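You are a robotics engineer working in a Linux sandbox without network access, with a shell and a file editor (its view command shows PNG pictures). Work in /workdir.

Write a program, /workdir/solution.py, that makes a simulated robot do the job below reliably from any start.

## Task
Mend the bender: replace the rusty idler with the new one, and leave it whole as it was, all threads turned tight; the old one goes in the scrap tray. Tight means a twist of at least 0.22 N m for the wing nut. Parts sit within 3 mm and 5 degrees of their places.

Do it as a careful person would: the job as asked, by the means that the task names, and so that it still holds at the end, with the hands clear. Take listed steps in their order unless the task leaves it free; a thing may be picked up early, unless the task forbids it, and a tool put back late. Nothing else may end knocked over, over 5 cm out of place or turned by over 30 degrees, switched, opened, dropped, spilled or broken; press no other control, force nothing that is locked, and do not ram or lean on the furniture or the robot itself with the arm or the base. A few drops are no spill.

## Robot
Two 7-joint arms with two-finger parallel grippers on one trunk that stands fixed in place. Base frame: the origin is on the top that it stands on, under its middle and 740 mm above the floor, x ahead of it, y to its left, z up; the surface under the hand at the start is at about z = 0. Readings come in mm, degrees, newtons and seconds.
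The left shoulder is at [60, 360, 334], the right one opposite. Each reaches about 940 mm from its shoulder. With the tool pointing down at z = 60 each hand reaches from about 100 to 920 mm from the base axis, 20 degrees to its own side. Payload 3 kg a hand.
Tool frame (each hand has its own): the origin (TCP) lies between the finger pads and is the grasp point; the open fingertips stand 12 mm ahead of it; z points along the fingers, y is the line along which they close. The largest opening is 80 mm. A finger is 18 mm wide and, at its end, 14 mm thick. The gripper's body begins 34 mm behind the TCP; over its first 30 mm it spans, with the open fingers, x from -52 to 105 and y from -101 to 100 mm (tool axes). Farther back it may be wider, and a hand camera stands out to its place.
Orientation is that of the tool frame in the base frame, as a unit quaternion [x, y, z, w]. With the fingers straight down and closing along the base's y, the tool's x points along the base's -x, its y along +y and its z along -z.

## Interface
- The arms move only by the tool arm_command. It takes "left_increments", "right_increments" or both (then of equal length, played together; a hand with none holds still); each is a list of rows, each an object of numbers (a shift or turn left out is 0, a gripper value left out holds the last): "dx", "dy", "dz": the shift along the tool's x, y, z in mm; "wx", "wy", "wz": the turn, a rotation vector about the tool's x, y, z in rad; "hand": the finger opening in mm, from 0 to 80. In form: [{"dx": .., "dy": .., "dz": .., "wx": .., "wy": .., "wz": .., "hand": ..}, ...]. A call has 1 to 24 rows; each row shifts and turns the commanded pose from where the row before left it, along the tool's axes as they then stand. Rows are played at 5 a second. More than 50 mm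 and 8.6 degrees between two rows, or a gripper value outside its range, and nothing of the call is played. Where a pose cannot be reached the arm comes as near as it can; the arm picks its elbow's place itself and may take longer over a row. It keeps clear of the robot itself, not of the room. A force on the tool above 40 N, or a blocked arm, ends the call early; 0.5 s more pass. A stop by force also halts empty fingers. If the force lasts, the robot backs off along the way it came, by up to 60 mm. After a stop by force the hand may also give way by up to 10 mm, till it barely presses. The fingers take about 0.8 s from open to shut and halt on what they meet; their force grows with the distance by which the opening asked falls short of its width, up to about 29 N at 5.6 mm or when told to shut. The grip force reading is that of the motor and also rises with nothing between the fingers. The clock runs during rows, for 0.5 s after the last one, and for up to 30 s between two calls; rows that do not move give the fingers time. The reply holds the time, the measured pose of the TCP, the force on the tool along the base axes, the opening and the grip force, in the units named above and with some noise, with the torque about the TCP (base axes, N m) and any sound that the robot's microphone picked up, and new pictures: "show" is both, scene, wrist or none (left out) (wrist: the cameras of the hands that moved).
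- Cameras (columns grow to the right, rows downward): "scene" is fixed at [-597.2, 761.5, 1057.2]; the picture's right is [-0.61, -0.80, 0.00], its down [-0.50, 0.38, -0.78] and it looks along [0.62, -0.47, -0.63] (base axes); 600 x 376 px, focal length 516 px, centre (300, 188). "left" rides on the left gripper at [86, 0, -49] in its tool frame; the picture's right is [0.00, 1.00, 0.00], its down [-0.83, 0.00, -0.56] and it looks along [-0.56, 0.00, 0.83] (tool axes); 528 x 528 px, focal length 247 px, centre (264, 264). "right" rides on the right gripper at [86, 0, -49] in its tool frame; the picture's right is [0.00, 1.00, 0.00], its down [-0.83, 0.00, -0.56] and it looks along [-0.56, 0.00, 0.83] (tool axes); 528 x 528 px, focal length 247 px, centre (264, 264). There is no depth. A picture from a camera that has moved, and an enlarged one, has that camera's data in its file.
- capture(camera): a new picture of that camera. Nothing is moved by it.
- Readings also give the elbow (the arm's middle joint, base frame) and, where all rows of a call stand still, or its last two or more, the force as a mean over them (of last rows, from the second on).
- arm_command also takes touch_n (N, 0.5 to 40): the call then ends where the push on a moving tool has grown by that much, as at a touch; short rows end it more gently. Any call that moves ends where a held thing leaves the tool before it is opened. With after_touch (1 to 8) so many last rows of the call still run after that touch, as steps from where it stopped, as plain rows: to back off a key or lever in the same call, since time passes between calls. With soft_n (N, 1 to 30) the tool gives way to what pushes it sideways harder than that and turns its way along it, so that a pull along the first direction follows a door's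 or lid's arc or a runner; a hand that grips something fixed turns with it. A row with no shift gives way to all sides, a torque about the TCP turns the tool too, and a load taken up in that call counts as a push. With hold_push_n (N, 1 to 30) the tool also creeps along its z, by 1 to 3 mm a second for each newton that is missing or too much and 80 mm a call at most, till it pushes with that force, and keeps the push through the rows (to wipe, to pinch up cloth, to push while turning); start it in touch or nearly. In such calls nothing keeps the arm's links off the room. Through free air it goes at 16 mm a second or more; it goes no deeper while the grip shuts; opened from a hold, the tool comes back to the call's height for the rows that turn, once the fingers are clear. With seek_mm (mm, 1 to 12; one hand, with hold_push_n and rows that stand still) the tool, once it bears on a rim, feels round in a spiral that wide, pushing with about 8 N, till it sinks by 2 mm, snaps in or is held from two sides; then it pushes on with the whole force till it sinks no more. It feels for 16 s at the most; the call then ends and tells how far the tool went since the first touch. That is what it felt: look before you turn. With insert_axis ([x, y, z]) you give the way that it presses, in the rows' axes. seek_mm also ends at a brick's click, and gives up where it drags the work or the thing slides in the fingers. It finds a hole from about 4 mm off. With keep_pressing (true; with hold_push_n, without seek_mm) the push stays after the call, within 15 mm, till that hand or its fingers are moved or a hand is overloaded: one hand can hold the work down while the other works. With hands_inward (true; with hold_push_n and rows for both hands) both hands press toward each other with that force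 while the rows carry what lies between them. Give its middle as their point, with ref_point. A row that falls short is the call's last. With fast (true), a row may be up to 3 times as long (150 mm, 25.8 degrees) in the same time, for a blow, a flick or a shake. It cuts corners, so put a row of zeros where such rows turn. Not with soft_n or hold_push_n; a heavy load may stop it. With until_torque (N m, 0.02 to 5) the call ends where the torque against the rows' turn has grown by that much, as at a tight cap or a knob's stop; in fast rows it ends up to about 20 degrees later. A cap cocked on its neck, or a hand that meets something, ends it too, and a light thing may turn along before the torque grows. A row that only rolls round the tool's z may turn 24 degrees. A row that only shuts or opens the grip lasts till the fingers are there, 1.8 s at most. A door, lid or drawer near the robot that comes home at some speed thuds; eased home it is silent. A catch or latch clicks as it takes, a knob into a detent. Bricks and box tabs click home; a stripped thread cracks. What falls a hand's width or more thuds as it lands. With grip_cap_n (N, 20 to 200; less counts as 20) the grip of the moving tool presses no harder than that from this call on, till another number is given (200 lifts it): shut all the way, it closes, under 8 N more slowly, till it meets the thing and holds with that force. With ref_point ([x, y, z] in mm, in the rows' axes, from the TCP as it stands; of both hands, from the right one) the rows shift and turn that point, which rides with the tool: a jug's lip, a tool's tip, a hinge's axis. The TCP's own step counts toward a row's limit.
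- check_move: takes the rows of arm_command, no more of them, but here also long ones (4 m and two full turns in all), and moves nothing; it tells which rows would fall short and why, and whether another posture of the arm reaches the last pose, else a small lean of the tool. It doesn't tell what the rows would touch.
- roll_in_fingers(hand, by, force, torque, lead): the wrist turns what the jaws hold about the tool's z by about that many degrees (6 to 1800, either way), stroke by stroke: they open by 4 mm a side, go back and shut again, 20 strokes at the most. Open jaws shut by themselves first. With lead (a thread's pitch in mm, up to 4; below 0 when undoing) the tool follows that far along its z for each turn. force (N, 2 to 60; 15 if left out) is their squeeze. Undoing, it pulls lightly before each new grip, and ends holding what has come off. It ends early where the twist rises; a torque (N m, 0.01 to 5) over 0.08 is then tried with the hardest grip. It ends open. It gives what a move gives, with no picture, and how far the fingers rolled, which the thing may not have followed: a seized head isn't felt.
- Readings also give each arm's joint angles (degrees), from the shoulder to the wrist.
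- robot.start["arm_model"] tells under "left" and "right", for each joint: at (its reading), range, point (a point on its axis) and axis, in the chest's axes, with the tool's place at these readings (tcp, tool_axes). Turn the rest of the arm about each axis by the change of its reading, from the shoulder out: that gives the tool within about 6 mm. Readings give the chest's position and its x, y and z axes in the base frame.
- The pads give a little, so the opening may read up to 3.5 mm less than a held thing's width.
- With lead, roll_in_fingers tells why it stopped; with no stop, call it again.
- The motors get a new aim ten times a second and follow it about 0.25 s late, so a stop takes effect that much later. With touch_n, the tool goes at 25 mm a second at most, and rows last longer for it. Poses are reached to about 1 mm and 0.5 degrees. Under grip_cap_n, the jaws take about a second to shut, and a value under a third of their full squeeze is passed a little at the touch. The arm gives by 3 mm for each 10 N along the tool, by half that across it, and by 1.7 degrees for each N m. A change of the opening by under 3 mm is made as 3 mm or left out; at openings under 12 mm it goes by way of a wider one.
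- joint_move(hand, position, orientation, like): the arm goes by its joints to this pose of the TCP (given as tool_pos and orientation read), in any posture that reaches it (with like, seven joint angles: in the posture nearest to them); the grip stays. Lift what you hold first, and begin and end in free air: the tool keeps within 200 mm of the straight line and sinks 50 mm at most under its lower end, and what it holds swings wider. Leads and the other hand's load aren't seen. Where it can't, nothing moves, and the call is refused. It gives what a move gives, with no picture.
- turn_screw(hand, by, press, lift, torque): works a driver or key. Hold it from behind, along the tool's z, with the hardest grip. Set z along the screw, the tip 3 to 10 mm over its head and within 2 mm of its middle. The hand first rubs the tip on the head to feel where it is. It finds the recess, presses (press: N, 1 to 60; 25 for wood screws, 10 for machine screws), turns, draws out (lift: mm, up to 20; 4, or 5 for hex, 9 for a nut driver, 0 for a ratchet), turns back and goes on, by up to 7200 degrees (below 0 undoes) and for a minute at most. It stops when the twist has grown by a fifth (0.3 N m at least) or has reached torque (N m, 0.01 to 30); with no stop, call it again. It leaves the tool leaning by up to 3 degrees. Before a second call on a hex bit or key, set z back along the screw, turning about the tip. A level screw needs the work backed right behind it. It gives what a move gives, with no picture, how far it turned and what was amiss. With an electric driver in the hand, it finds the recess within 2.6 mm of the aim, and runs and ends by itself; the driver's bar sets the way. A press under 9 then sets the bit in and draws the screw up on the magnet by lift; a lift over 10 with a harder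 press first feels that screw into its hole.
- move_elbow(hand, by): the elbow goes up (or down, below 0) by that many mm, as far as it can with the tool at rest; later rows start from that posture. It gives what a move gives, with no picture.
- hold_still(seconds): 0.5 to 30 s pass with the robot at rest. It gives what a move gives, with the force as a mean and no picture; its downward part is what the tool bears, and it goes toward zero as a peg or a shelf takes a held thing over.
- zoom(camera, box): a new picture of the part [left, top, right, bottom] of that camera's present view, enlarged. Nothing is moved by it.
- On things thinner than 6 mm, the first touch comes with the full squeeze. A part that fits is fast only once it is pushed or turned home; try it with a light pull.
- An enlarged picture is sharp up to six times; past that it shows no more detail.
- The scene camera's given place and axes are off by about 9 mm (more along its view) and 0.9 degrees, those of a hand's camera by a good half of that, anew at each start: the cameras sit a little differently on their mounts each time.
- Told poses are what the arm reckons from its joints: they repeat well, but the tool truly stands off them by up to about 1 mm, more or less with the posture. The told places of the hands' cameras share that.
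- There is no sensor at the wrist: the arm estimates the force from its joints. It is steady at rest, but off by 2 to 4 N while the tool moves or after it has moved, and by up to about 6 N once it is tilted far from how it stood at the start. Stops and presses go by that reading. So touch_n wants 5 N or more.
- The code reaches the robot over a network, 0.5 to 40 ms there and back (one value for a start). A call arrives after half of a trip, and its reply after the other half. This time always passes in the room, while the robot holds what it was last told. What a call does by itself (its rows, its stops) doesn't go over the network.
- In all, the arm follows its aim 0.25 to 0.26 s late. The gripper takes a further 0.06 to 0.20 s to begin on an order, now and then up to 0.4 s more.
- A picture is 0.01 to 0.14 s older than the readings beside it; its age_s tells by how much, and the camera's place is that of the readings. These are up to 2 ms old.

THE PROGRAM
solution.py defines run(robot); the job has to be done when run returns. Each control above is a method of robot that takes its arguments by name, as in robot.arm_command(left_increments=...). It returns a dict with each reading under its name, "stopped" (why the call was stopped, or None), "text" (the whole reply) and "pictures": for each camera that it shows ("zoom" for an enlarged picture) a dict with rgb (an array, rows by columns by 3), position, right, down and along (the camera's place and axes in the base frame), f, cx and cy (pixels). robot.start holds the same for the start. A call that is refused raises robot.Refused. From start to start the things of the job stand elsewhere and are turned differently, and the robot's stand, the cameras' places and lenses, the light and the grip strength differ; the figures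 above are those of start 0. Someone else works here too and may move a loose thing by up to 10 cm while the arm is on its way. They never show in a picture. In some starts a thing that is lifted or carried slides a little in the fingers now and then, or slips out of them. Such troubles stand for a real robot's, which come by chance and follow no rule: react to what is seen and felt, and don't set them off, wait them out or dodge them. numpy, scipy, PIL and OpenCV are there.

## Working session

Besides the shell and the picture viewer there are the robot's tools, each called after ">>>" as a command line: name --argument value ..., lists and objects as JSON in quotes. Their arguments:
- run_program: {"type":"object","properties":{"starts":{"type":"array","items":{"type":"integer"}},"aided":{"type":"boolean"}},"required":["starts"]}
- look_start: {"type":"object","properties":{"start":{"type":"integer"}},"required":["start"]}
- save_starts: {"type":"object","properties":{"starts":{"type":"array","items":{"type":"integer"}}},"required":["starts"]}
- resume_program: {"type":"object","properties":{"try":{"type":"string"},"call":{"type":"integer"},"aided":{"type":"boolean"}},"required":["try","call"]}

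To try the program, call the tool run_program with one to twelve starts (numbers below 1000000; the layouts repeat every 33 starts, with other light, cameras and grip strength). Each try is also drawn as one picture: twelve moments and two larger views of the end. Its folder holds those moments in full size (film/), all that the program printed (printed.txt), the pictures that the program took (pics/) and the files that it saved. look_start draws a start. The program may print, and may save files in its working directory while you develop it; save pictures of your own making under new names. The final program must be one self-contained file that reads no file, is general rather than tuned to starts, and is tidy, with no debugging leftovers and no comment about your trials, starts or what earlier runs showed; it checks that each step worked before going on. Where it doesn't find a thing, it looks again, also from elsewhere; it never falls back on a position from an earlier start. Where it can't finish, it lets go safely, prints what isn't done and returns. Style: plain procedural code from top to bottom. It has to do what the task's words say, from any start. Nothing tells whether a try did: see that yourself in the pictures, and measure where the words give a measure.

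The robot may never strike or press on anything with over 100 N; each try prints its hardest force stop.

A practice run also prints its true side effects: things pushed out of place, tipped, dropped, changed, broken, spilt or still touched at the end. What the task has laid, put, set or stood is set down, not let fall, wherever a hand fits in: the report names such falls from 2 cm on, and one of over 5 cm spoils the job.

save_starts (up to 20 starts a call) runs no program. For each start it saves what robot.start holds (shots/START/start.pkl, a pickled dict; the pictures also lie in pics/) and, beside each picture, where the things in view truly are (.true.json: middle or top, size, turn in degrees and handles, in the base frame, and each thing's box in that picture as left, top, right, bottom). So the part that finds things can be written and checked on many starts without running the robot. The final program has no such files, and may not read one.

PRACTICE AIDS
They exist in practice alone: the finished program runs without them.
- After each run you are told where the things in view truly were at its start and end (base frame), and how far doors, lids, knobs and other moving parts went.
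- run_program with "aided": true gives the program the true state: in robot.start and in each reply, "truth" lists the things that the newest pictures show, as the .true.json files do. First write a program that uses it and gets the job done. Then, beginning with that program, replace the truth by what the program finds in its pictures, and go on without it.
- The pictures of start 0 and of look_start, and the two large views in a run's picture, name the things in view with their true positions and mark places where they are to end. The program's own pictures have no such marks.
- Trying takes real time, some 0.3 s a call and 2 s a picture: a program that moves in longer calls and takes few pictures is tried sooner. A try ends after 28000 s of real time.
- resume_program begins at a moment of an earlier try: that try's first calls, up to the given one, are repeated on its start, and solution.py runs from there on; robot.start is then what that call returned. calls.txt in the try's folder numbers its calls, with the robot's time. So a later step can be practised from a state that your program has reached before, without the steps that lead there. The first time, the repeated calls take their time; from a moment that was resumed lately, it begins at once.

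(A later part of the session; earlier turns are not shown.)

```bash
cd /workdir; cat src/10_head.py src/20_motion.py
```

```text
"""Replace the rusty idler of the ring bender with the new one.

A pose of a hand is [x, y, z, yaw, tilt] of its pinch point, which lies a little ahead of the TCP.
At yaw 0 the hand's camera is on the -x side; a positive tilt raises the camera.
A place of a thing is [x, y, z, yaw, roll, lean]: where the foot of its axis is, the height it rests at,
and its turns about the upright, its own x and its own y. Units: mm, degrees, N.
"""
import re
from functools import cache
from itertools import islice, product, repeat

import cv2
import numpy as np
from scipy.ndimage import distance_transform_edt
from scipy.optimize import least_squares
from scipy.spatial import ConvexHull
from scipy.spatial.transform import Rotation

PINCH = 7.0
SHOULDERS = {"left": np.array([60.0, 360.0]), "right": np.array([60.0, -360.0])}
THREAD_PITCH = 1.25
LEAFLET_SLOPE = 0.57
PLAIN_TILTS = (0, 10, -10, 20, -20)
REST_JOINTS = np.array([50, 8, 0, 108, 0, 64, -45])
ELBOW_SWIVEL = 37
OVERVIEWS = [(330, -120, 400, 0, 25), (330, 230, 400, 0, 25)]
SEARCH_SPOTS = [(300, -100), (200, 400), (50, 150), (300, 200), (400, -400), (50, -150)]
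HUBS = {"right": [(250, 120), (340, -60)], "left": [(400, 380)]}
TALL, UNSEEN_HEIGHT, CLUTTER_HEIGHT = 900, 300, 22
MAP_ORIGIN, MAP_CELL, MAP_SIZE = np.array([-250.0, -700.0]), 2.0, (500, 780)


def disc(x, y, radius):
    angles = np.linspace(0, 2 * np.pi, 32, endpoint=False)
    return np.c_[x + radius * np.cos(angles), y + radius * np.sin(angles)]


def rect(x0, y0, x1, y1):
    return np.array([[x0, y0], [x1, y0], [x1, y1], [x0, y1]], float)


def prism(outline, *heights):
    """The corners of an outline at each of the heights."""
    return np.vstack([np.c_[outline, np.full(len(outline), z)] for z in heights])


# Shapes as the corners of convex solids, round each thing's own axis.
WING = prism([(7, 2), (15.5, 6), (19.3, 14), (18, 21), (15.5, 23), (12.5, 22), (7, 11)], -2, 2)[:, [0, 2, 1]]
PAINTED = [prism(rect(-60, -125, 60, 125), 0, 12), *(prism(disc(0, y, 9), 12, 47) for y in (-92, 92))]
FITTINGS = [*(prism(disc(0, y, 4), 47, 64) for y in (-92, 92)), *(prism(disc(-14, y, 6), 12, 58) for y in (-42, 42)),
            *(prism(disc(x, y, 8), 12, 19) for x in (-48, 48) for y in (-113, 113)),
            prism(disc(16, 0, 20), 16, 46), prism(disc(16, 0, 7), 46, 90), prism(disc(16, 0, 3), 90, 102)]
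SHAPES = {
    "bender": PAINTED + FITTINGS,
    "idler": [prism(disc(0, 0, 20), 0, 30)],
    "plate": [prism(rect(-42.5, -108, 14.5, 108), 0, 6), prism(disc(0, 0, 14), 6, 20)],
    "nut": [prism(disc(0, 0, 8), 0, 11), WING, WING * [-1, 1, 1]],
    "crank": [prism(disc(0, 0, 13), 0, 24), prism(rect(0, -8, 89, 8), 12, 18),
              np.vstack([prism(disc(78, 0, 7), 18, 68), prism(disc(78, 0, 10.5), 28, 60)])],
    "cap": [prism(disc(0, 0, 11), 0, 12), prism(disc(0, 0, 13), 12, 19)],
    "tray": [prism(rect(-60, -80, 60, 80), 0, 4), *(prism(rect(-60, y, 60, y + 4), 0, 30) for y in (-80, 76)),
             *(prism(rect(x, -80, x + 4, 80), 0, 30) for x in (-60, 56))],
    "leaflet": [prism(rect(-97 + LEAFLET_SLOPE * z, -210 - 0.2 * z, 97, 210 + 0.2 * z), z, z + 15) for z in range(0, 265, 15)],
}
# The mouths of holes: x, y, z, radius, and whether they open upward (1) or downward (-1).
HOLES = {"idler": [(0, 0, 30, 6, 1), (0, 0, 0, 6, -1)], "nut": [(0, 0, 11, 4, 1), (0, 0, 0, 4, -1)], "cap": [(0, 0, 0, 3, -1)],
         "plate": [(x, side * y, 3, radius, 1) for x, y, radius in ((-16, 92, 4), (-30, 42, 6)) for side in (-1, 1)]}
ROUND = ("idler", "cap")
BORES = {"idler": 6, "nut": 4}
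# The rolls and leans at which a part comes to rest on a flat top, the upright one first.
RESTS = {"cap": [(0, 0), (81, 0), (180, 0)], "idler": [(0, 0), (89, 0)], "nut": [(0, 0), (89, 0), (119, 0)],
         "crank": [(0, 8), (89, 0), (-89, 0)], "plate": [(0, 0)]}
COLOURS = {"bender": "teal", "plate": "teal", "idler": "steel", "rusty idler": "rust", "nut": "steel", "crank": "black",
           "cap": "red", "tray": "warm", "leaflet": "print"}
GREYS = ("steel", "black")
SHRINK = 1 / 3
# The spacing of the points at which a thing's outline is compared with a picture.
GRAINS = {"bender": 3, "plate": 1.5, "idler": 1.4, "nut": 0.8, "crank": 1.4, "cap": 1, "tray": 3, "leaflet": 5}
# How each part is held: height of the pinch over its foot, opening before the grip, width in the grip,
# straight lift that frees it, and the hand's yaws against the part's own (None for a round part).
HOLDS = {
    "cap": dict(height=7, opening=54, width=24.4, lift=25, turns=(None,)),
    "crank": dict(height=10, opening=54, width=25.9, lift=45, turns=(0,)),
    "nut": dict(height=12, opening=52, width=15.8, lift=20, turns=(-15, 0, 15)),
    "plate": dict(height=17, opening=50, width=26.7, lift=65, turns=(90, 270)),
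    "idler": dict(height=15, opening=60, width=39.8, lift=55, turns=(None,)),
}
# Changes to these holds for a part that stands awkwardly. The pinch may stop short of the part's axis,
# or lie aside of it, so that the fingers draw the part over as they shut.
SPARE_HOLDS = {
    "cap": [dict(opening=36), dict(opening=36, height=12)],
    "crank": [dict(opening=38), dict(opening=38, height=17)],
    "nut": [dict(opening=28), dict(opening=50, height=17, width=38.4, turns=(90,))],
    "plate": [dict(opening=38, turns=range(0, 360, 30))],
    "idler": [dict(opening=50 + 2 * abs(aside), height=height, short=short, aside=aside)
              for short, aside in ((0, 0), (7, 0), (7, -14), (7, 14), (11.5, 0)) for height in (15, 20, 24)],
}
# How far over its seat a part may lie on its pins, and a gap short of any at which it would hang there.
HANGS = {"cap": (5,), "crank": (0, 23), "nut": (8, 4, 0), "plate": (0, 14), "idler": (0,)}
SEATED_GAPS = {"cap": 8, "crank": 12, "plate": 6, "idler": 9}
# The slope from which a part that is let go settles on its foot, and where one that has fallen over can be pinched.
SETTLES = {"cap": 36, "crank": 20, "nut": 35, "idler": 36, "plate": 45}
PINCH_POINTS = {"cap": [(0, 0, 10)], "crank": [(78, 0, 45), (0, 0, 12)], "nut": [(0, 0, 12)], "idler": [(0, 0, 15)],
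                "plate": [(0, 0, 16), (-14, 60, 3), (-14, -60, 3)]}
# The hand and wrist as boxes in the tool's axes: x from, x to, half width in y, z from, z to.
HAND_BOXES = [(-20, 20, 102, -70, -34), (-28, 28, 102, -112, -70), (-52, -27, 16, -85, -47),
              (70, 106, 13, -86, -52), (28, 70, 13, -100, -70), (-38, 38, 95, -142, -107),
              (-46, 46, 20, -165, -104), (-52, 52, 22, -290, -165), (-22, 22, 52, -290, -165),
              (-40, 40, 40, -290, -165)]

state = {}
places = {}
seats = {}


class Setback(Exception):
    """A step did not work out; the message tells which."""


# ---------------------------------------------------------------- moving a hand

def wrap(angle, period=360):
    return (angle + period / 2) % period - period / 2


def turned(points, yaw):
    """Points in the plane, turned about the origin."""
    c, s = np.cos(np.radians(yaw)), np.sin(np.radians(yaw))
    return np.asarray(points, float) @ np.array([[c, s], [-s, c]])


def tool_axes(pose):
    return Rotation.from_euler("ZY", [pose[3], 180 + pose[4]], degrees=True).as_matrix()


def shifted(pose, x=0, y=0, z=0, yaw=0):
    """A pose or a place, moved and turned about the upright."""
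    return np.r_[pose[:4] + np.array([x, y, z, yaw]), pose[4:]]


def reading(hand, name):
    return np.array(state["reply"][f"{hand}_{name}"], float)


def tool_frame(hand):
    return reading(hand, "tool_pos"), Rotation.from_quat(reading(hand, "orientation")).as_matrix()


def here(hand):
    """The measured pose; its yaw counts on through whole turns, as the wrist does."""
    tcp, axes = tool_frame(hand)
    yaw = np.degrees(np.arctan2(-axes[0, 1], axes[1, 1]))
    state["yaw"][hand] += wrap(yaw - state["yaw"][hand])
    return np.r_[tcp + PINCH * axes[:, 2], state["yaw"][hand], np.degrees(np.arctan2(axes[2, 0], -axes[2, 2]))]


def subdivide(start, way, mm, degrees):
    poses = []
    for goal in way:
        change = goal - start
        count = max(1, np.linalg.norm(change[:3]) / mm, np.linalg.norm(change[3:]) / degrees)
        poses += list(np.linspace(start, goal, int(np.ceil(count)) + 1)[1:])
        start = goal
    return poses


def rows_through(frame, poses):
    """Increments that lead from a tool frame through the poses."""
    tcp, axes = frame
    rows = []
    for pose in poses:
        next_axes = tool_axes(pose)
        next_tcp = pose[:3] - PINCH * next_axes[:, 2]
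        step = np.r_[axes.T @ (next_tcp - tcp), Rotation.from_matrix(axes.T @ next_axes).as_rotvec()]
        rows.append(dict(zip(("dx", "dy", "dz", "wx", "wy", "wz"), step.tolist())))
        tcp, axes = next_tcp, next_axes
    return rows


def play(hand, rows, **options):
    """Play the rows, less than half a turn a call; returns why they were stopped, or None."""
    count = int(2.95 / max(0.134, *(abs(row.get("wz", 0)) for row in rows)))
    for first in range(0, len(rows), count):
        state["reply"] = state["robot"].arm_command(**{f"{hand}_increments": rows[first:first + count]}, **options)
        here(hand)
        if state["reply"]["stopped"]:
            return state["reply"]["stopped"]
    return None


def move(hand, *way, mm=40, degrees=7.8, **options):
    """Go through the poses, after levelling a hand that hangs askew."""
    (tcp, axes), start = tool_frame(hand), here(hand)
    askew = Rotation.from_matrix(axes.T @ tool_axes(start)).as_rotvec()
    count = int(np.linalg.norm(askew) / 0.05)
    rows = [dict(zip(("wx", "wy", "wz"), (askew / max(count, 1)).tolist()))] * count
    rows += rows_through((tcp, tool_axes(start) if count else axes), subdivide(start, way, mm, degrees))
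    return play(hand, rows, **options)


def shut(hand):
    play(hand, [{"hand": 0}])
    return float(reading(hand, "width"))


def spread(hand, opening):
    """Open the fingers; the small step after it lets an arm that was strained settle."""
    play(hand, [{"hand": opening}, {"dz": -0.2}])


def first_short(hand, poses):
    """Index of the first of these poses that the arm would not reach, or None."""
    text = state["robot"].check_move(**{f"{hand}_increments": rows_through(tool_frame(hand), poses)})["text"]
    if "every row" not in text: log('      chk', poses[-1], text[29:110])
    return None if "every row" in text else int(re.search(r"row (\d+)", text).group(1)) - 1


def follow(hand, way):
    """Go along a way through free air and make sure of having arrived."""
    stopped = move(hand, *way)
    for _ in range(2):
        error = here(hand) - way[-1]
        if stopped or np.abs(error).max() > 20 or (np.abs(error[:3]).max() < 1.5 and np.abs(error[3:]).max() < 1):
            break
        stopped = move(hand, way[-1])
    check_held()
    if stopped or np.abs(here(hand) - way[-1]).max() > 4:
        raise Setback(f"the {hand} hand did not get through: {stopped or 'out of reach'}")


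# ---------------------------------------------------------------- keeping clear of things

def kind_of(name):
    return name.split()[-1]


def placed(points, place):
    return np.c_[turned(points[:, :2], place[3]), points[:, 2]] + place[:3]


def map_points(heights):
    """The points of all cells of the map, at these heights."""
    flat = MAP_ORIGIN + MAP_CELL * np.moveaxis(np.indices(MAP_SIZE), 0, 2)
    return np.dstack([flat, np.broadcast_to(heights, MAP_SIZE)])


def frame_of(name, place):
    """Origin and axes of a thing at a place."""
    axes = Rotation.from_euler("ZXY", place[3:], degrees=True).as_matrix()
    return place[:3] - [0, 0, (np.vstack(SHAPES[kind_of(name)]) @ axes[2]).min()], axes


def solids_of(name, place):
    origin, axes = frame_of(name, place)
    return [origin + solid @ axes.T for solid in SHAPES[kind_of(name)]]


def standing(name, x, y, z=0, yaw=0):
    """The place of a part that stands loose on a flat top."""
    return np.array([x, y, z, yaw, *RESTS[kind_of(name)][0]], float)


def is_upright(name):
    return not places[name][4] and places[name][5] in (0, RESTS[kind_of(name)][0][1])


def fills(kind, points):
    """Which of the points, in a thing's own axes, lie within it."""
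    hulls = [np.unique(ConvexHull(solid).equations.round(5), axis=0) for solid in SHAPES[kind]]
    return np.any([np.all([points @ face[:3] + face[3] < 0.05 for face in hull], axis=0) for hull in hulls], axis=0)


@cache
def body_points(kind):
    """Points all through a part, in its own axes."""
    corners = np.vstack(SHAPES[kind])
    spans = [np.linspace(low, high, int((high - low) / 8) + 2) for low, high in zip(corners.min(axis=0), corners.max(axis=0))]
    grid = np.stack(np.meshgrid(*spans), -1).reshape(-1, 3)
    return np.vstack([corners, grid[fills(kind, grid)]])


def height_map(without=(), margin=4, kept=False, arm_bases=103):
    """How high the bench and all that stands on it reach, each thing widened by a margin.

    With kept, the spots that are kept free for parts count as taken. arm_bases is the radius that the arms keep from these.
    """
    prisms = [(disc(0, 0, 50), 70), (rect(-250, -24, 26, 24), TALL), (rect(state["bench end"], -700, 750, 860), TALL)]
    for x, y in SHOULDERS.values():
        prisms += [(rect(x - 155, y - 96, x + 10, y + 96), 20), (disc(x, y, arm_bases - margin / 2), 138),
                   (disc(x, y, 62 - margin), TALL)]
    for name, place in [*places.items(), *(state["kept"].items() if kept else ())]:
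        if name not in without:
            prisms += [(solid[:, :2], solid[:, 2].max()) for solid in solids_of(name, place)]
    heights = np.full(MAP_SIZE, 0 if "leaflet" in places else UNSEEN_HEIGHT, np.float32)
    for outline, top in sorted(prisms, key=lambda pair: pair[1]):
        cells = np.round((outline - MAP_ORIGIN)[:, ::-1] / MAP_CELL * 16).astype(np.int32, order="C")
        cv2.fillConvexPoly(heights, cv2.convexHull(cells), float(top), shift=4)
    size = 2 * int(margin / MAP_CELL) + 1
    return cv2.dilate(heights, cv2.getStructuringElement(cv2.MORPH_ELLIPSE, (size, size)))


def height_at(heights, points):
    cells = np.round((points[..., :2] - MAP_ORIGIN) / MAP_CELL).astype(int)
    return heights[cells[..., 0].clip(0, MAP_SIZE[0] - 1), cells[..., 1].clip(0, MAP_SIZE[1] - 1)]


def hand_points(opening):
    """Points on the hand's surface, from the pinch point, in the tool's axes."""
    boxes = [(x0, x1, -half, half, z0, z1) for x0, x1, half, z0, z1 in HAND_BOXES]
    for thickness, z0, z1 in ((14, -10, 12), (30, -34, -20)):
        inner, outer = opening / 2, opening / 2 + thickness
        boxes += [(-9, 9, inner, outer, z0, z1), (-9, 9, -outer, -inner, z0, z1)]
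    points = []
    for box in boxes:
        spacing = 9 if box[5] > -100 else 25
        spans = [np.linspace(a, b, int(np.ceil((b - a) / spacing)) + 1) for a, b in zip(box[::2], box[1::2])]
        grid = np.stack(np.meshgrid(*spans), -1).reshape(-1, 3)
        points.append(grid[(grid[:, 2] == box[5]) | (grid[:, 0] == box[0]) | (grid[:, 0] == box[1])])
    return np.vstack(points) - [0, 0, PINCH]


def load_points(name, place, pose):
    """Points on a part at a place, as a hand at this pose holds it."""
    origin, axes = frame_of(name, place)
    return (origin + body_points(kind_of(name)) @ axes.T - pose[:3]) @ tool_axes(pose)


def clearance(heights, points, poses):
    """The least gap between the points of a hand at these poses and what lies beneath them."""
    gaps = []
    for pose in poses:
        spots = pose[:3] + points @ tool_axes(pose).T
        gaps.append((spots[:, 2] - height_at(heights, spots)).min())
    return min(gaps)


def backed_off(pose, lift):
    """The two poses by which a hand leaves a spot: straight up, then, if it is empty, back along the tool."""
    if state["held"]:
        return [shifted(pose, z=lift if pose[2] > state["held"]["height"] + 14 else 16)] * 2
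    raised = shifted(pose, z=lift)
    return [raised, shifted(raised, *(-max(95 - lift, 0) * tool_axes(pose)[:, 2]))]


def crossings(hand, goal):
    """Ways between two poses in free air that rise over all that lies between, the low and direct ones first.

    A part is carried as low as it can be. The roundabout ways lead over a hub, where the hand turns upright.
    """
    start, (heights, points) = here(hand), load_and_hand()
    for end in (start, goal):
        points = points[height_at(heights, end[:3] + points @ tool_axes(end).T) < TALL]
    for level, hub in product((0, 190, 330), (None, (start[:2] + goal[:2]) / 2, *HUBS[hand])):
        corners = [] if hub is None else [np.r_[hub, max(start[2], goal[2]), pose[3], 0] for pose in (start, goal)]
        stride = max(1, len(subdivide(start, [*corners, goal], 30, 15)) / 16)
        way = np.array([start, *subdivide(start, [*corners, goal], 30 * stride, 15 * stride)])
        floors = [max(pose[2] + 12 - clearance(heights, points, [pose]) for pose in [first, *subdivide(first, [last], 12, 6)])
                  for first, last in zip(way, way[1:])]
        way[1:-1, 2] *= not state["held"]
        way[:, 2] = np.max([way[:, 2], [level, *floors], [*floors, level], [level] * len(way)], axis=0)
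        if max(floors) < 430:
            yield [*way, goal]


def load_and_hand(margin=10):
    """The height map, with the low things that are not known by name, and the points that count in crossing it."""
    grip, clutter = state["held"], CLUTTER_HEIGHT * (state["room"] < margin + 6)
    heights = np.maximum(height_map(without=[grip["name"]] if grip else [], margin=margin), clutter)
    return heights, np.vstack([hand_points(80), *([grip["load"]] if grip else [])])


def way_to(hand, goal, then=()):
    """A way that the arm can go to a pose in free air, from which the poses of `then` are in reach; or None."""
    short_at_goal = 0
    for way in crossings(hand, goal):
        poses = subdivide(here(hand), [*way, *then], 400, 50)
        short = first_short(hand, poses) if len(poses) <= 24 else 0
        if short is None:
            return way
        short_at_goal += short >= len(poses) - len(then) - 1
        if short_at_goal == 4:
            break
    return None


def travel(hand, goal, then=()):
    way = way_to(hand, goal, then)
    if way:
        follow(hand, way)
    return bool(way)


def frame_at(hand, joints):
    """Place and axes of the tool at these joint angles."""
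    model = state["robot"].start["arm_model"][hand]
    axes, offset = np.eye(3), np.zeros(3)
    for angle, angle_at, point, axis in zip(joints, model["at"], np.array(model["point"]), np.array(model["axis"])):
        turn = Rotation.from_rotvec(axis / np.linalg.norm(axis) * np.radians(angle - angle_at)).as_matrix()
        offset, axes = offset + axes @ (point - turn @ point), axes @ turn
    return axes @ model["tcp"] + offset + state["robot"].start["chest position"], axes @ np.array(model["tool_axes"]).T


def upright(hand, joints):
    """These joint angles with the wrist set so that the hand points straight down, and the hand's pose there."""
    wrist = least_squares(lambda angles: frame_at(hand, [*joints[:4], *angles, joints[6]])[1][:2, 2], joints[4:6]).x
    joints = [float(angle) for angle in (*joints[:4], *wrist, joints[6])]
    tcp, axes = frame_at(hand, joints)
    yaw = np.degrees(np.arctan2(-axes[0, 1], axes[1, 1]))
    return joints, np.r_[tcp - [0, 0, PINCH], easy_yaw(hand, tcp) + wrap(yaw - easy_yaw(hand, tcp)), 0]


def move_joints(hand, frame, joints):
    """Go by the joints to a tool frame, in the posture nearest to these angles. True unless it is refused."""
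    try:
        state["reply"] = state["robot"].joint_move(hand=hand, position=frame[0].tolist(), like=np.array(joints).tolist(),
                                                   orientation=Rotation.from_matrix(frame[1]).as_quat().tolist())
    except state["robot"].Refused:
        log('posture refused', np.array(joints), __import__('sys').exc_info()[1])
        return False
    check_held()
    return True


def take_posture(hand, joints, margin=24):
    """Change the arm's posture, at one go or else in stages, if the hand stays clear on the way. True if done."""
    (heights, points), stages = load_and_hand(margin), np.linspace(reading(hand, "joint angles"), joints, 16)[1:]
    for tcp, axes in (frame_at(hand, stage) for stage in stages):
        spots = tcp + points @ axes.T
        if (spots[:, 2] - height_at(heights, spots)).min() < margin / 2:
            log('posture unsafe', hand, np.array(joints))
            return False
    done = move_joints(hand, frame_at(hand, joints), joints)
    for stage in () if done else stages[2::3]:
        stage[1] = np.copysign(max(abs(stage[1]), 7), stage[1])
        done = move_joints(hand, frame_at(hand, stage), stage)
    state["yaw"][hand] = easy_yaw(hand, reading(hand, "tool_pos"))
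    rep(hand, 'posture')
    return done


def swing_elbow(swivel):
    """Swing the right elbow, step by step with the hand at rest, until the third joint is near this angle."""
    frame = tool_frame("right")
    for _ in range(12):
        joints = reading("right", "joint angles")
        nudged = np.array([np.r_[tcp, 200 * axes.ravel()] for tcp, axes in
                           (frame_at("right", angles) for angles in (joints, *(joints + 0.01 * np.eye(7))))])
        slack, error = np.linalg.svd((nudged[1:] - nudged[0]).T)[2][-1], swivel - joints[2]
        if abs(error) < 6 or abs(slack[2]) < 0.15:
            return
        step = slack * np.clip(error / slack[2], -22, 22)
        if not move_joints("right", frame, joints + step) or abs(swivel - reading("right", "joint angles")[2]) > abs(error) - 1:
            return
        rep('right', ' swing')


def unfold():
    """Lift the right hand by shoulder and elbow alone, for when its wrist can go no farther."""
    joints = reading("right", "joint angles")
    joints[4:6] = np.clip(joints[4:6], [-155, -27], 155)
    options = [joints + [0, lean, 0, fold, 0, 0, 0] for lean in range(-45, 46, 15) for fold in (0, -20, -40)]
    options.sort(key=lambda option: np.linalg.norm((frame_at("right", option)[0] - [330, 0, 380]) * [1, 0.3, 2]))
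    return any(take_posture("right", option, margin=4) for option in options[:10])


def untwist():
    """Over many moves the right arm winds itself up: raise its elbow again, or else unwind it at its rest."""
    if abs(reading("right", "joint angles")[2]) > (45 if state["held"] else 20):
        swing_elbow(0)
    (rest, pose), joints = upright("right", REST_JOINTS), reading("right", "joint angles")
    if (abs(joints[2]) > 85 or abs(joints[4]) > 110) and (travel("right", pose) or unfold()):
        rep('right', 'untwist')
        turn, lean = reading("right", "joint angles")[:2]
        if abs(turn - rest[0]) > 40:
            take_posture("right", upright("right", [turn, np.copysign(rest[1], lean), REST_JOINTS[0] - turn, *rest[3:]])[0])
        take_posture("right", rest)


def stand_aside(spot):
    """Park the left arm upright and outward, with the slim side of its shoulder to the spot."""
    towards = bearing("left", spot)
    joints, pose = upright("left", [-towards, 12 if towards < -44 else -12, towards - 46, 118, 0, 66, 0])
    if np.abs(reading("left", "joint angles") - joints).max() > 16:
        if not travel("left", pose):
            raise Setback("the left arm cannot be put out of the way")
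        take_posture("left", joints, margin=10)
```

```bash
cd /workdir; cat src/30_see.py src/35_find.py
```

```text
# ---------------------------------------------------------------- seeing

def ramp(values, low, high):
    return np.clip((values - low) / (high - low), 0, 1)


def colour_maps(rgb, hand):
    """How much each pixel looks like each material, judged against the wood of the bench."""
    logs = np.log(cv2.GaussianBlur(rgb.astype(np.float32), (0, 0), 0.7) + 8)
    tones = np.dstack([logs[..., 0] - logs[..., 1], logs[..., 2] - logs[..., 1], logs.mean(axis=2)])
    if hand not in state["wood"]:
        state["wood"][hand] = np.median(tones[(np.abs(tones[..., 0] - 0.2) < 0.2) & (tones[..., 1] < -0.15)], axis=0)
    redder, bluer, lighter = np.moveaxis(tones - state["wood"][hand], 2, 0)
    teal, pale, warm = ramp(-redder, 0.22, 0.45), ramp(bluer - redder, 0.1, 0.26), ramp(redder, 0.1, 0.28)
    grey = pale * (1 - teal)
    return dict(teal=teal, print=pale, red=ramp(redder, 0.46, 0.68), warm=warm,
                rust=warm * ramp(-bluer, -0.08, -0.02), steel=grey * ramp(lighter, -1.1, -0.8),
                black=grey * ramp(-lighter, 0.3, 0.7), wood=(1 - pale) * (1 - warm) * ramp(lighter, -0.9, -0.6))


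def project(view, points):
    """Pixels of points of the base frame, allowing for how the camera really sits on its mount."""
    mount = state["mount"][view["hand"]]
    local = (points - view["position"]) @ np.array([view["right"], view["down"], view["along"]]).T - mount[:3]
    local = local @ Rotation.from_rotvec(mount[3:], degrees=True).as_matrix()
    return local[..., :2] / np.maximum(local[..., 2:], 1) * view["f"] + [view["cx"], view["cy"]]


def sample(image, pixels):
    """Values of an image at an array (rows, columns, 2) of pixels; NaN outside it."""
    return cv2.remap(image, (pixels - 0.5).astype(np.float32), None, cv2.INTER_LINEAR,
                     borderMode=cv2.BORDER_CONSTANT, borderValue=np.nan)


def view_of(picture, hand):
    """A picture with its colour maps, which are NaN where the hand itself is in the way."""
    view = dict(picture, hand=hand)
    tcp, axes = tool_frame(hand)
    half = reading(hand, "width") / 2
    finger = np.array([[x, half + y, z] for x in (-11, 11) for y, z in ((-2, 14), (15, 14), (28, -20), (28, -34), (-2, -34))])
    body = np.array([[x, y, z] for x in (-20, 22) for y in (-102, 102) for z in (-33, -70)])
    hidden = np.zeros(picture["rgb"].shape[:2], np.uint8)
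    for corners in (finger, finger * [1, -1, 1], body):
        cv2.fillConvexPoly(hidden, cv2.convexHull(project(view, tcp + corners @ axes.T).astype(np.int32)), 1)
    view["maps"] = {colour: np.where(hidden, np.nan, values).astype(np.float32)
                    for colour, values in colour_maps(picture["rgb"], hand).items()}
    return view


def photograph(hand, spot=None, radius=0):
    """A view from a hand's camera; with a spot, enlarged to what lies within the radius of it."""
    camera = dict(state["robot"].capture(camera=hand)["pictures"][hand], hand=hand)
    if spot is None:
        return view_of(camera, hand)
    half = min(radius * camera["f"] / np.linalg.norm(spot - camera["position"]), camera["cx"])
    middle = np.clip(project(camera, spot), half, 2 * camera["cx"] - half)
    box = np.r_[middle - half, middle + half].astype(int).tolist()
    return view_of(state["robot"].zoom(camera=hand, box=box)["pictures"]["zoom"], hand)


@cache
def marks(kind, roll, step):
    """Points just inside and just outside a thing's outline from above, in its own axes.

    Steel and black paint show their colour only on top, since their sides mirror the bench.
    """
    if kind == "leaflet":
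        rims = [[(y, gap) for y in range(-200, 201, 16)] + [(y, z) for y in (gap - 210, 210 - gap) for z in range(0, 150, 12)]
                for gap in (step / 2, 1.5 * step, -step / 2, -1.5 * step)]
        points = np.array([[(LEAFLET_SLOPE * z - 97, y, z) if z >= 0 else (z - 97, y, 0) for y, z in rim] for rim in rims])
        return np.vstack(points[:2]), np.vstack(points[2:])
    axes = Rotation.from_euler("X", roll, degrees=True).as_matrix()
    corners = np.vstack(SHAPES[kind]) @ axes.T
    lows, highs = corners.min(axis=0), corners.max(axis=0)
    spans = [step * np.arange(low // step - 2, high // step + 4) for low, high in zip(lows[:2], highs[:2])]
    grid = np.stack(np.meshgrid(*spans, np.arange(lows[2], highs[2] + 0.1), indexing="ij"), -1)
    solid = fills(kind, grid @ axes) & (np.linalg.norm(grid @ axes[:, :2], axis=-1) >= BORES.get(kind, 0))
    covered = solid.any(axis=2)
    gap, nearest = distance_transform_edt(~covered, return_indices=True)
    levels = [np.where(solid, grid[..., 2], -999).max(axis=2), np.where(solid, grid[..., 2], 999).min(axis=2)]
    sheets = [np.dstack([grid[:, :, 0, :2], level[tuple(nearest)]]) @ axes
              for level in levels[:1 if COLOURS[kind] in GREYS else 2]]
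    bands = covered & (distance_transform_edt(covered) <= 2), ~covered & (gap <= 2)
    return tuple(np.vstack([sheet[band] for sheet in sheets]) for band in bands)


def colour_of(name):
    return COLOURS.get(name, COLOURS[kind_of(name)])


def views_needed(kind):
    return 1 if kind in ("tray", "leaflet") else 2


def match(views, name, guesses, step):
    """How well a thing shows at each of these places, from 0 to 1, in the one or two views that show it best."""
    kind, colour = kind_of(name), colour_of(name)
    turns = Rotation.from_euler("Z", guesses[:, 3:4], degrees=True).as_matrix()
    origin, axes = frame_of(name, guesses[0] * [0, 0, 1, 0, 1, 1])
    shares = []
    for least_seen, points in zip((0.7, 0.02), marks(kind, guesses[0, 4], step)):
        points = np.random.default_rng(0).permutation(points)[:80 if len(guesses) > 500 else 500] @ axes.T
        points = np.swapaxes(turns @ points.T, 1, 2) + guesses[:, None, :3] + [0, 0, origin[2] - guesses[0, 2]]
        values = np.array([sample(view["maps"][colour], project(view, points)) for view in views])
        shares.append(np.nansum(values, axis=2) / np.maximum(np.isfinite(values).sum(axis=2), least_seen * values.shape[2]))
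    inside, outside = shares
    return np.sort(np.sqrt(inside) * (inside - outside), axis=0)[-views_needed(kind):].mean(axis=0)


def refine(views, name, place, reach):
    """The best place for a thing within about `reach` of a first guess, and its score."""
    kind = kind_of(name)
    step, radius = GRAINS[kind], np.linalg.norm(marks(kind, place[4], GRAINS[kind])[0][:, :2], axis=1).max()
    turns = (0,) if kind in ROUND and place[4] % 180 == 0 else (-2, -1, 0, 1, 2)
    moves = np.array([[x, y, 0, turn * 57 / radius, 0, 0] for x in range(-2, 3) for y in range(-2, 3) for turn in turns])
    for grain, span, finest in ((3 * step, reach, step), (step, min(reach, 5 * step), 0.15 * step)):
        while span > finest:
            guesses = place + moves * span / 2
            scores = match(views, name, guesses, grain)
            place, span = guesses[scores.argmax()], span * 0.6
    return place, scores.max()


def find(views, name, allowed, floors=None, yaws=None):
    """The best places for a thing on the allowed cells of the map, with their scores.

    floors tells how high the thing would rest on each cell.
    """
    kind, step = kind_of(name), 3 * GRAINS[kind_of(name)]
    stride = max(int(step / MAP_CELL), 1)
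    spots = map_points(0 if floors is None else floors)[::stride, ::stride]
    found = []
    for roll, lean in RESTS.get(kind, [(0, 0)]):
        origin, axes = frame_of(name, np.array([0, 0, 0, 0, roll, lean]))
        inner = origin + marks(kind, roll, step)[0] @ axes.T
        radii = np.linalg.norm(inner[:, :2], axis=1)
        seen = [sample(view["maps"][colour_of(name)], project(view, spots + [0, 0, inner[radii.argmin(), 2]])) > 0.4 for view in views]
        near = sum(distance_transform_edt(~shown) * stride * MAP_CELL < radii.min() + 2 * step for shown in seen)
        turns = [0] if kind in ROUND and roll % 180 == 0 else np.arange(*(yaws or (0, 360)), 80 * step / radii.max())
        guesses = np.array([[*spot, turn, roll, lean] for spot in spots[allowed[::stride, ::stride] & (near >= min(len(views), views_needed(kind)))] for turn in turns])
        if len(guesses):
            scores = np.concatenate([match(views, name, batch, step) for batch in np.array_split(guesses, len(guesses) // 4000 + 1)])
            for _ in range(4):
                best = guesses[scores.argmax()]
                found.append(refine(views, name, best, 1.7 * step))
                scores[(np.linalg.norm(guesses[:, :2] - best[:2], axis=1) < 3 * step) & (np.abs(wrap(guesses[:, 3] - best[3])) < 45)] = -1
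    return found


def base_edges(view):
    """Points on the outline of the bender's base in a view, with the outward directions in pixels."""
    corners = SHAPES["bender"][0]
    place = places["bender"]
    hull = corners[ConvexHull(project(view, placed(corners, place))).vertices]
    points, normals = [], []
    for first, second in zip(hull, np.roll(hull, -1, axis=0)):
        if first[2] == second[2]:
            along = np.subtract(*project(view, placed(np.array([second, first]), place)))
            points += list(np.linspace(first, second, 44)[3:-3])
            normals += [np.array([along[1], -along[0]]) / np.linalg.norm(along)] * 38
    return np.array(points), np.array(normals)


def fit_bender(views):
    """Fit the bender's place, and the seat of the right camera with it, to the edges of its base. Returns their scatter."""
    for reach in (14, 7, 4, 3):
        offsets = np.arange(-reach - 2, reach + 2.1, 0.25)
        seen = []
        for view in views:
            points, normals = base_edges(view)
            lines = project(view, placed(points, places["bender"]))[:, None] + offsets[:, None] * normals[:, None]
            red = sample(cv2.GaussianBlur(view["rgb"][..., 0].astype(np.float32), (0, 0), 0.6), lines)
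            teal = sample(view["maps"]["teal"], lines)
            rise = np.nan_to_num((red[:, 10:-6] - red[:, 6:-10]) * (teal[:, :-16] > 0.3) * (teal[:, 16:] < 0.3))
            clear = rise.max(axis=1) > 8
            pixels = lines[np.arange(len(lines)), rise.argmax(axis=1) + 8]
            seen.append((view, points[clear], normals[clear], pixels[clear]))

        def misfit(values):
            places["bender"][[0, 1, 3]], state["mount"]["right"] = values[:3], values[3:9]
            gaps = [((project(view, placed(points, places["bender"])) - pixels) * normals).sum(axis=1) + values[9]
                    for view, points, normals, pixels in seen]
            return np.concatenate([*gaps, values[3:] / [5, 5, 5, 0.5, 0.5, 0.5, 0.3]])

        first = np.r_[places["bender"][[0, 1, 3]], state["mount"]["right"], 0]
        result = least_squares(misfit, first, loss="cauchy", f_scale=reach / 8)
        gaps = misfit(result.x)
    return np.median(np.abs(gaps)) if len(gaps) > 150 else np.inf


def silhouette(view, solids, paints=repeat(1)):
    """A shrunk view with these solids painted into it, one over the other."""
    mask = np.zeros(np.round(np.array(view["rgb"].shape[:2]) * SHRINK).astype(int), np.uint8)
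    pixels = (project(view, np.vstack(solids)) * SHRINK * 16 - 8).clip(-1e5, 1e5).astype(np.int32)
    for corners, paint in zip(np.split(pixels, np.cumsum([len(solid) for solid in solids[:-1]])), paints):
        cv2.fillConvexPoly(mask, cv2.convexHull(corners), paint, shift=4)
    return mask


def evidence(view, name):
    """For each pixel of a view, from -1 to 1, whether it shows a part; at most 0 where a known thing looks the same."""
    colour = colour_of(name)
    known = [(placed(solid, places["bender"]), paint) for solids, paint in ((PAINTED, "teal"), (FITTINGS, "steel")) for solid in solids]
    known += [(solid, colour_of(other)) for other in places.keys() - {name, "bender", "leaflet"} for solid in solids_of(other, places[other])]
    known.append((prism(rect(-200, state["bench side"] - 300, 750, state["bench side"] + 4), 0), "black"))
    solids, paints = zip(*sorted(known, key=lambda pair: pair[0][:, 2].max()))
    alike = silhouette(view, solids, [int(paint == colour or {paint, colour} == set(GREYS)) for paint in paints])
    values = cv2.resize(2 * view["maps"][colour] - 1, alike.shape[::-1], interpolation=cv2.INTER_AREA)
    values = np.where(cv2.dilate(alike, np.ones((5, 5))), np.minimum(values, 0), values)
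    return np.nan_to_num(values * (1 - silhouette(view, solids_of("leaflet", places["leaflet"]))))


def masks_of(views, name, middle, axes):
    """Where a part with its middle and axes shows its colour in each shrunk view; a steel idler does so only on top."""
    kind, masks = kind_of(name), []
    origin = middle - axes @ middle_of(kind)
    solids = [origin + solid @ axes.T for solid in SHAPES[kind]]
    if kind == "idler" and colour_of(name) == "steel":
        solids = [solid[solid[:, 2] > middle[2] - 8] for solid in solids]
    for view in views:
        mouths = [origin + prism(disc(x, y, radius), z) @ axes.T for x, y, z, radius, side in HOLES.get(kind, ())
                  if side * (view["position"] - origin) @ axes[:, 2] > 0]
        masks.append(silhouette(view, solids) & 1 - silhouette(view, mouths) if mouths else silhouette(view, solids))
    return masks


@cache
def middle_of(kind):
    corners = np.vstack(SHAPES[kind])
    return (corners.min(axis=0) + corners.max(axis=0)) / 2


@cache
def radius_of(kind):
    return np.linalg.norm(np.vstack(SHAPES[kind]) - middle_of(kind), axis=1).max()


def climb(views, clues, name, guesses, free):
    """Shift and turn guesses (middle, axes) at random, keeping what covers more evidence; only if free do they tip.

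    A part has to rest on what lies under it. Returns the best guess after the evidence that it covers.
    """
    kind, random = kind_of(name), np.random.default_rng(0)
    heights = height_map(without=[name, "leaflet"], margin=2)

    def rated(middle, axes):
        points = middle + (body_points(kind) - middle_of(kind)) @ axes.T
        floors, lowest = height_at(heights, points), points[:, 2].min()
        middle = middle + [0, 0, np.clip(lowest, min(floors.min(), 12), min(floors.max() + 2, 105)) - lowest]
        covered = sum(cv2.mean(clue, mask)[0] * cv2.countNonZero(mask) for clue, mask in zip(clues, masks_of(views, name, middle, axes)))
        return covered * (kind != "plate" or axes[2, 2] > 0), middle, axes

    best = [rated(*guess) for guess in guesses]
    for keep, tries, size in ((24, 40, 0.25), (10, 80, 0.15), (4, 120, 0.07), (2, 150, 0.025)):
        best = sorted(best, key=lambda entry: -entry[0])[:keep]
        for index, _ in product(range(len(best)), range(tries)):
            step = random.normal(size=6) * size * (random.random(6) < 0.5) * [1, 1, 1, free, free, 1]
            _, middle, axes = best[index]
            trial = rated(middle + step[:3] * radius_of(kind) / 2, Rotation.from_rotvec(step[3:]).as_matrix() @ axes)
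            best[index] = max(best[index], trial, key=lambda entry: entry[0])
    return max(best, key=lambda entry: entry[0])


def fit_part(views, name, spot):
    """The place, in any attitude, at which a part near a spot best fits close views, and its score up to 1."""
    kind, clues = kind_of(name), [evidence(view, name) for view in views]
    rests = [[(spot, frame_of(name, np.array([0, 0, 0, yaw, *rest]))[1]) for yaw in range(0, 360, 15)] for rest in RESTS[kind]]
    upright_fit, *fallen_fits = (climb(views, clues, name, guesses, False) for guesses in rests)
    anyhow = climb(views, clues, name, [(spot, axes) for axes in Rotation.random(300, random_state=0).as_matrix()], True)
    free_fit = climb(views, clues, name, [fitted[1:] for fitted in (upright_fit, *fallen_fits, anyhow)], True)
    tipped = np.degrees(np.arccos(np.clip(free_fit[2][2] @ upright_fit[2][2], -1, 1)))
    stands = tipped < 3 or upright_fit[0] > free_fit[0] * (0.97 if tipped < 20 and kind != "plate" else 0.99)
    _, middle, axes = upright_fit if stands else free_fit
    masks = masks_of(views, name, middle, axes)
    rims = [cv2.dilate(mask, np.ones((25, 25))) - cv2.dilate(mask, np.ones((9, 9))) for mask in masks]
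    inside, outside = (np.mean([cv2.mean(np.uint8(clue > 0), mask)[0] for clue, mask in zip(clues, areas)]) for areas in (masks, rims))
    axes = axes * [1, -1, -1] if kind == "idler" and axes[2, 2] < 0 else axes
    origin, turns = middle - axes @ middle_of(kind), Rotation.from_matrix(axes).as_euler("ZXY", degrees=True)
    lowest = origin[2] + (np.vstack(SHAPES[kind]) @ axes[2]).min()
    log('   fit %s up/free %.2f sc %.2f' % (name, upright_fit[0] / max(free_fit[0], 1), inside - outside))
    return np.r_[origin[:2], lowest * (lowest > 3), turns[0], RESTS[kind][0] if stands else turns[1:]], inside - outside
# ---------------------------------------------------------------- finding things

def on_bender(x, y, z, yaw=0):
    bender = places["bender"]
    return np.r_[bender[:2] + turned([x, y], bender[3]), z, bender[3] + yaw, 0, 0]


def is_seated(name):
    return name in seats and np.abs(places[name][:2] - seats[name][:2]).max() < 0.01


def views_from(choices, *zoom):
    """A view by the right hand for each list of poses, from the first of them that is clear and that it gets to."""
    views, (heights, points) = [], load_and_hand()
    for poses in choices:
        untwist()
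        for pose in np.array(poses, float):
            try:
                arrived = clearance(heights, points, [pose]) > 20 and travel("right", pose)
            except Setback as setback:
                print(setback)
                log('SETBACK view', setback)
                continue
            if arrived:
                if reading("right", "width") < 75:
                    spread("right", 80)
                views.append(photograph("right", *zoom))
                break
    return views


def views_of(spot, radius=None):
    """Views of a spot from three sides: from close above it or, where the hand cannot get there, from farther off.

    With a radius they are more aslant, and enlarged to what lies within it.
    """
    inward = (HUBS["right"][1] - spot[:2]) / max(np.linalg.norm(HUBS["right"][1] - spot[:2]), 200)
    stands = [np.r_[spot[:2] + away * inward, z] for away, z in ((0, 195), (0, 260), (70, 220), (70, 290), (140, 340), (210, 400))]
    ahead, turns, zoom = (-45, (-135, -25, 85), (spot, radius)) if radius else (20, (-120, -30, 60), ())
    yaws = easy_yaw("right", spot) + np.array(turns)
    return views_from([[np.r_[stand + [*turned([ahead, 0], yaw), 0], yaw, 15] for stand in stands] for yaw in yaws], *zoom)


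def locate(name, views, **options):
    """Find a big thing in the views at hand or, failing that, from above one spot after another."""
    points = map_points(0)
    on_bench = (points[..., 0] > -100) & (points[..., 0] < state["bench end"])
    for spot in (None, *SEARCH_SPOTS):
        views = views if spot is None else views_of(np.array(spot))
        place, score = max(find(views, name, on_bench, **options), key=lambda pair: pair[1], default=(None, 0))
        if name in places and match(views, name, places[name][None], GRAINS[name])[0] > max(score - 0.15, 0.2):
            return
        log('locate', name, place, '%.2f' % score)
        if score > 0.2:
            places[name] = place
            return
    raise Setback(f"the {name} is not to be seen")


def map_bench(views):
    """Find the ends of the bench, the leaflet and the tray, and how far each point is from anything unknown."""
    points, wood = map_points(0), np.zeros(MAP_SIZE, bool)
    for view in views:
        blind = cv2.morphologyEx(np.uint8(~wood), cv2.MORPH_OPEN, np.ones((25, 25))) > 0
        wood |= blind & (np.nan_to_num(sample(view["maps"]["wood"], project(view, points))) > 0.5)
    rows, columns = (wood.sum(axis=axis) * MAP_CELL > 100 for axis in (1, 0))
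    if not (rows.any() and columns.any()):
        raise Setback("no bare bench is to be seen")
    state["bench end"], state["bench side"] = points[rows, 0, 0].max(), points[0, columns, 1].min()
    locate("leaflet", views, yaws=(-70, 70))
    locate("tray", views, yaws=(-90, 90))
    known = (height_map(margin=36) > 0) & (points[..., 0] < state["bench end"] - 40)
    state["room"] = distance_transform_edt(wood | known) * MAP_CELL


def overview():
    views = views_from([[pose] for pose in OVERVIEWS])
    if not views:
        raise Setback("the right hand gets no view of the bench")
    return views


def read_bender(views):
    """Tell from close views which way the bender faces, which idler is rusty and how the crank and nuts stand."""
    if match(views, "cap", np.array([on_bender(16, 0, 92), on_bender(-16, 0, 92)]), GRAINS["cap"]).argmax():
        places["bender"][3] += 180
    slivers = np.array([[on_bender(x, 42 * side + y, 46)[:3] for x in (-30, -32) for y in range(-6, 7)] for side in (-1, 1)])
    rust = sum(np.nansum(sample(view["maps"]["rust"], project(view, slivers)), axis=1) for view in views) / slivers.shape[1]
    log('rust', rust)
    if np.ptp(rust) < 0.25:
        raise Setback("it does not show which idler is rusty")
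    side = 1 if rust[1] > rust[0] else -1
    nuts = sorted((on_bender(0, y, 53) for y in (-92, 92)), key=lambda seat: seat[1])
    seats.update({"cap": on_bender(16, 0, 92), "crank": on_bender(16, 0, 67), "plate": on_bender(16, 0, 47),
                  "near nut": nuts[0], "far nut": nuts[1],
                  "rusty idler": on_bender(-14, 42 * side, 16), "good idler": on_bender(-14, -42 * side, 16)})
    for name, period in (("crank", 360), ("near nut", 180), ("far nut", 180)):
        guesses = np.array([shifted(seats[name], yaw=yaw) for yaw in wrap(np.arange(period))])
        seats[name] = guesses[match(views, name, guesses, GRAINS[kind_of(name)]).argmax()]
    places.update({name: seat.copy() for name, seat in seats.items()})
    seats["new idler"] = seats["rusty idler"]


def survey():
    """Find all that is on the bench, and how the right camera sits on its mount."""
    places.clear()
    for hand in SHOULDERS:
        move(hand, shifted(here(hand), z=400 - here(hand)[2]))
    stand_aside(np.array([150, 200]))
    views = overview()
    map_bench(views)
    locate("bender", views, yaws=(-90, 90))
    close = views_of(places["bender"])
    scatter = fit_bender(views + close)
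    log('fit', places["bender"], state["mount"]["right"], scatter, len(close))
    if len(close) < 2 or scatter > 0.8:
        raise Setback("the bender does not show clearly")
    read_bender(close)
    map_bench(views)
    search("new idler", views + close)
    stand_aside(seats["far nut"])


def miss(name, message):
    """A part is not at the place that it was thought to have."""
    state["astray"].add(name)
    state["ruled out"].append((name, places[name].copy()))
    raise Setback(message)


def is_ruled_out(name, place):
    return any(other == name and np.all(np.abs(place - wrong)[:3] < [3, 3, 1]) for other, wrong in state["ruled out"])


def middle_at(name, place):
    origin, axes = frame_of(name, place)
    return origin + axes @ middle_of(kind_of(name))


def without_bender(view):
    """A view in which the bender's base cannot be taken for its top plate."""
    outline = project(view, placed(PAINTED[0] * 1.03, places["bender"]))
    hidden = cv2.fillConvexPoly(np.zeros(view["rgb"].shape[:2], np.uint8), cv2.convexHull(outline.astype(np.int32)), 1)
    return dict(view, maps={"teal": np.where(hidden, np.float32("nan"), view["maps"]["teal"])})


def sightings(name, views):
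    """Places where these views may show a part lying, with their scores, the likeliest first."""
    kind = kind_of(name)
    floors = height_map(without=[name], margin=0)
    points = map_points(0)[..., :2]
    for shoulder in SHOULDERS.values():
        floors[(floors == 138) & (np.linalg.norm(points - shoulder, axis=2) > 85)] = 0
    allowed = np.isin(floors, (0, 4, 6, 12, 53)) & (points[..., 0] > -120) & (points[..., 1] > state["bench side"] + 15)
    for other in places.keys() - {name}:
        if colour_of(other) == colour_of(name):
            allowed &= np.linalg.norm(points - places[other][:2], axis=2) > radius_of(kind_of(other)) * (other != "bender")
    found = find([without_bender(view) for view in views] if kind == "plate" else views, name, allowed, floors)
    return sorted(found, key=lambda pair: -pair[1])


def on_its_pins(name, views):
    """The place on its pins at which these views best show a part, and its score."""
    kind, found = kind_of(name), [(None, 0)]
    for height in HANGS[kind]:
        yaws = range(-180, 180, 2) if kind in ("nut", "crank") else [0]
        guesses = np.array([shifted(seats[name], z=height, yaw=yaw) for yaw in yaws])
        scores = match(views, name, guesses, GRAINS[kind])
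        if not is_ruled_out(name, guesses[0]):
            found.append((guesses[scores.argmax()], scores.max()))
    return max(found, key=lambda pair: pair[1])


def pick_out(name, views, looked):
    """The place of a part that these views hint at, made sure of from close by; or None.

    looked lists the spots that were looked at in vain.
    """
    kind, found = kind_of(name), sightings(name, views)
    if name in places:
        seat, score = on_its_pins(name, views)
        log('   on seat', seat, '%.2f' % score)
        if score > 0.3 and (kind == "plate" or all(score > other - 0.05 for _, other in found)):
            return seat
    elif found and found[0][1] > 0.3 and not found[0][0][4]:
        return found[0][0]
    hints = [(middle_at(name, place), place, score) for place, score in found if score > 0.12]
    if kind == "plate":
        hints.append((middle_at(name, shifted(seats[name], z=15)), None, 0))
    for spot, rough, rough_score in hints[:5]:
        if all(np.linalg.norm(spot[:2] - other[:2]) > 20 for other in looked):
            close = views_of(spot, 1.2 * radius_of(kind) + 22)
            place, score = fit_part(close, name, spot) if len(close) > 1 else (rough, rough_score)
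            log('   close', len(close), spot, '%.2f' % rough_score, middle_at(name, place), '%.2f' % score, 'slope %.0f' % np.degrees(np.arccos(frame_of(name, place)[1][2, 2] - 1e-9)))
            if score > 0.33:
                return place
            looked.append(spot)
    return None


def search(name, views=()):
    """Find a loose part: in the views at hand, then round where it last was, then all over the bench.

    A spot at which the part has been missed twice is passed over.
    """
    misses = [middle_at(name, place) for other, place in state["ruled out"] if other == name]
    looked = [spot for spot in misses if sum(np.linalg.norm(spot - other) < 12 for other in misses) > 1]
    for spot in (None, *([places[name]] if name in places else []), *SEARCH_SPOTS):
        views = views if spot is None else views_of(np.array(spot))
        place = pick_out(name, views, looked) if views else None
        if views: log('search', name, spot, len(views), place, 'TRUE', true_of(name))
        if place is not None:
            places[name] = place
            state["parked"].discard(name)
            state["astray"].discard(name)
            return
    state["ruled out"].clear()
    raise Setback(f"the {name} is not to be seen")


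def look_again(hand, name):
    """Check from above that a loose part lies where it is thought to; returns the correction of its place.

    Where the hand put it down counts for more than the picture, and the left camera's seat is not known.
    """
    place = places[name]
    view = photograph(hand, middle_at(name, place), 1.2 * radius_of(kind_of(name)) + 22)
    seen, score = refine([view], name, place, 6 if hand == "right" else 16)
    change = seen - place
    log('look', name, place, change, '%.2f' % score)
    if score < 0.3 or np.abs(change[:2]).max() > (8 if hand == "right" else 18):
        miss(name, f"the {name} is not where it was")
    if hand == "left" or (name in state["parked"] and np.abs(change[:2]).max() < 2.6):
        change[:2] = 0
        change[3] *= abs(change[3]) > 4
    places[name] = place + change
    return change
```

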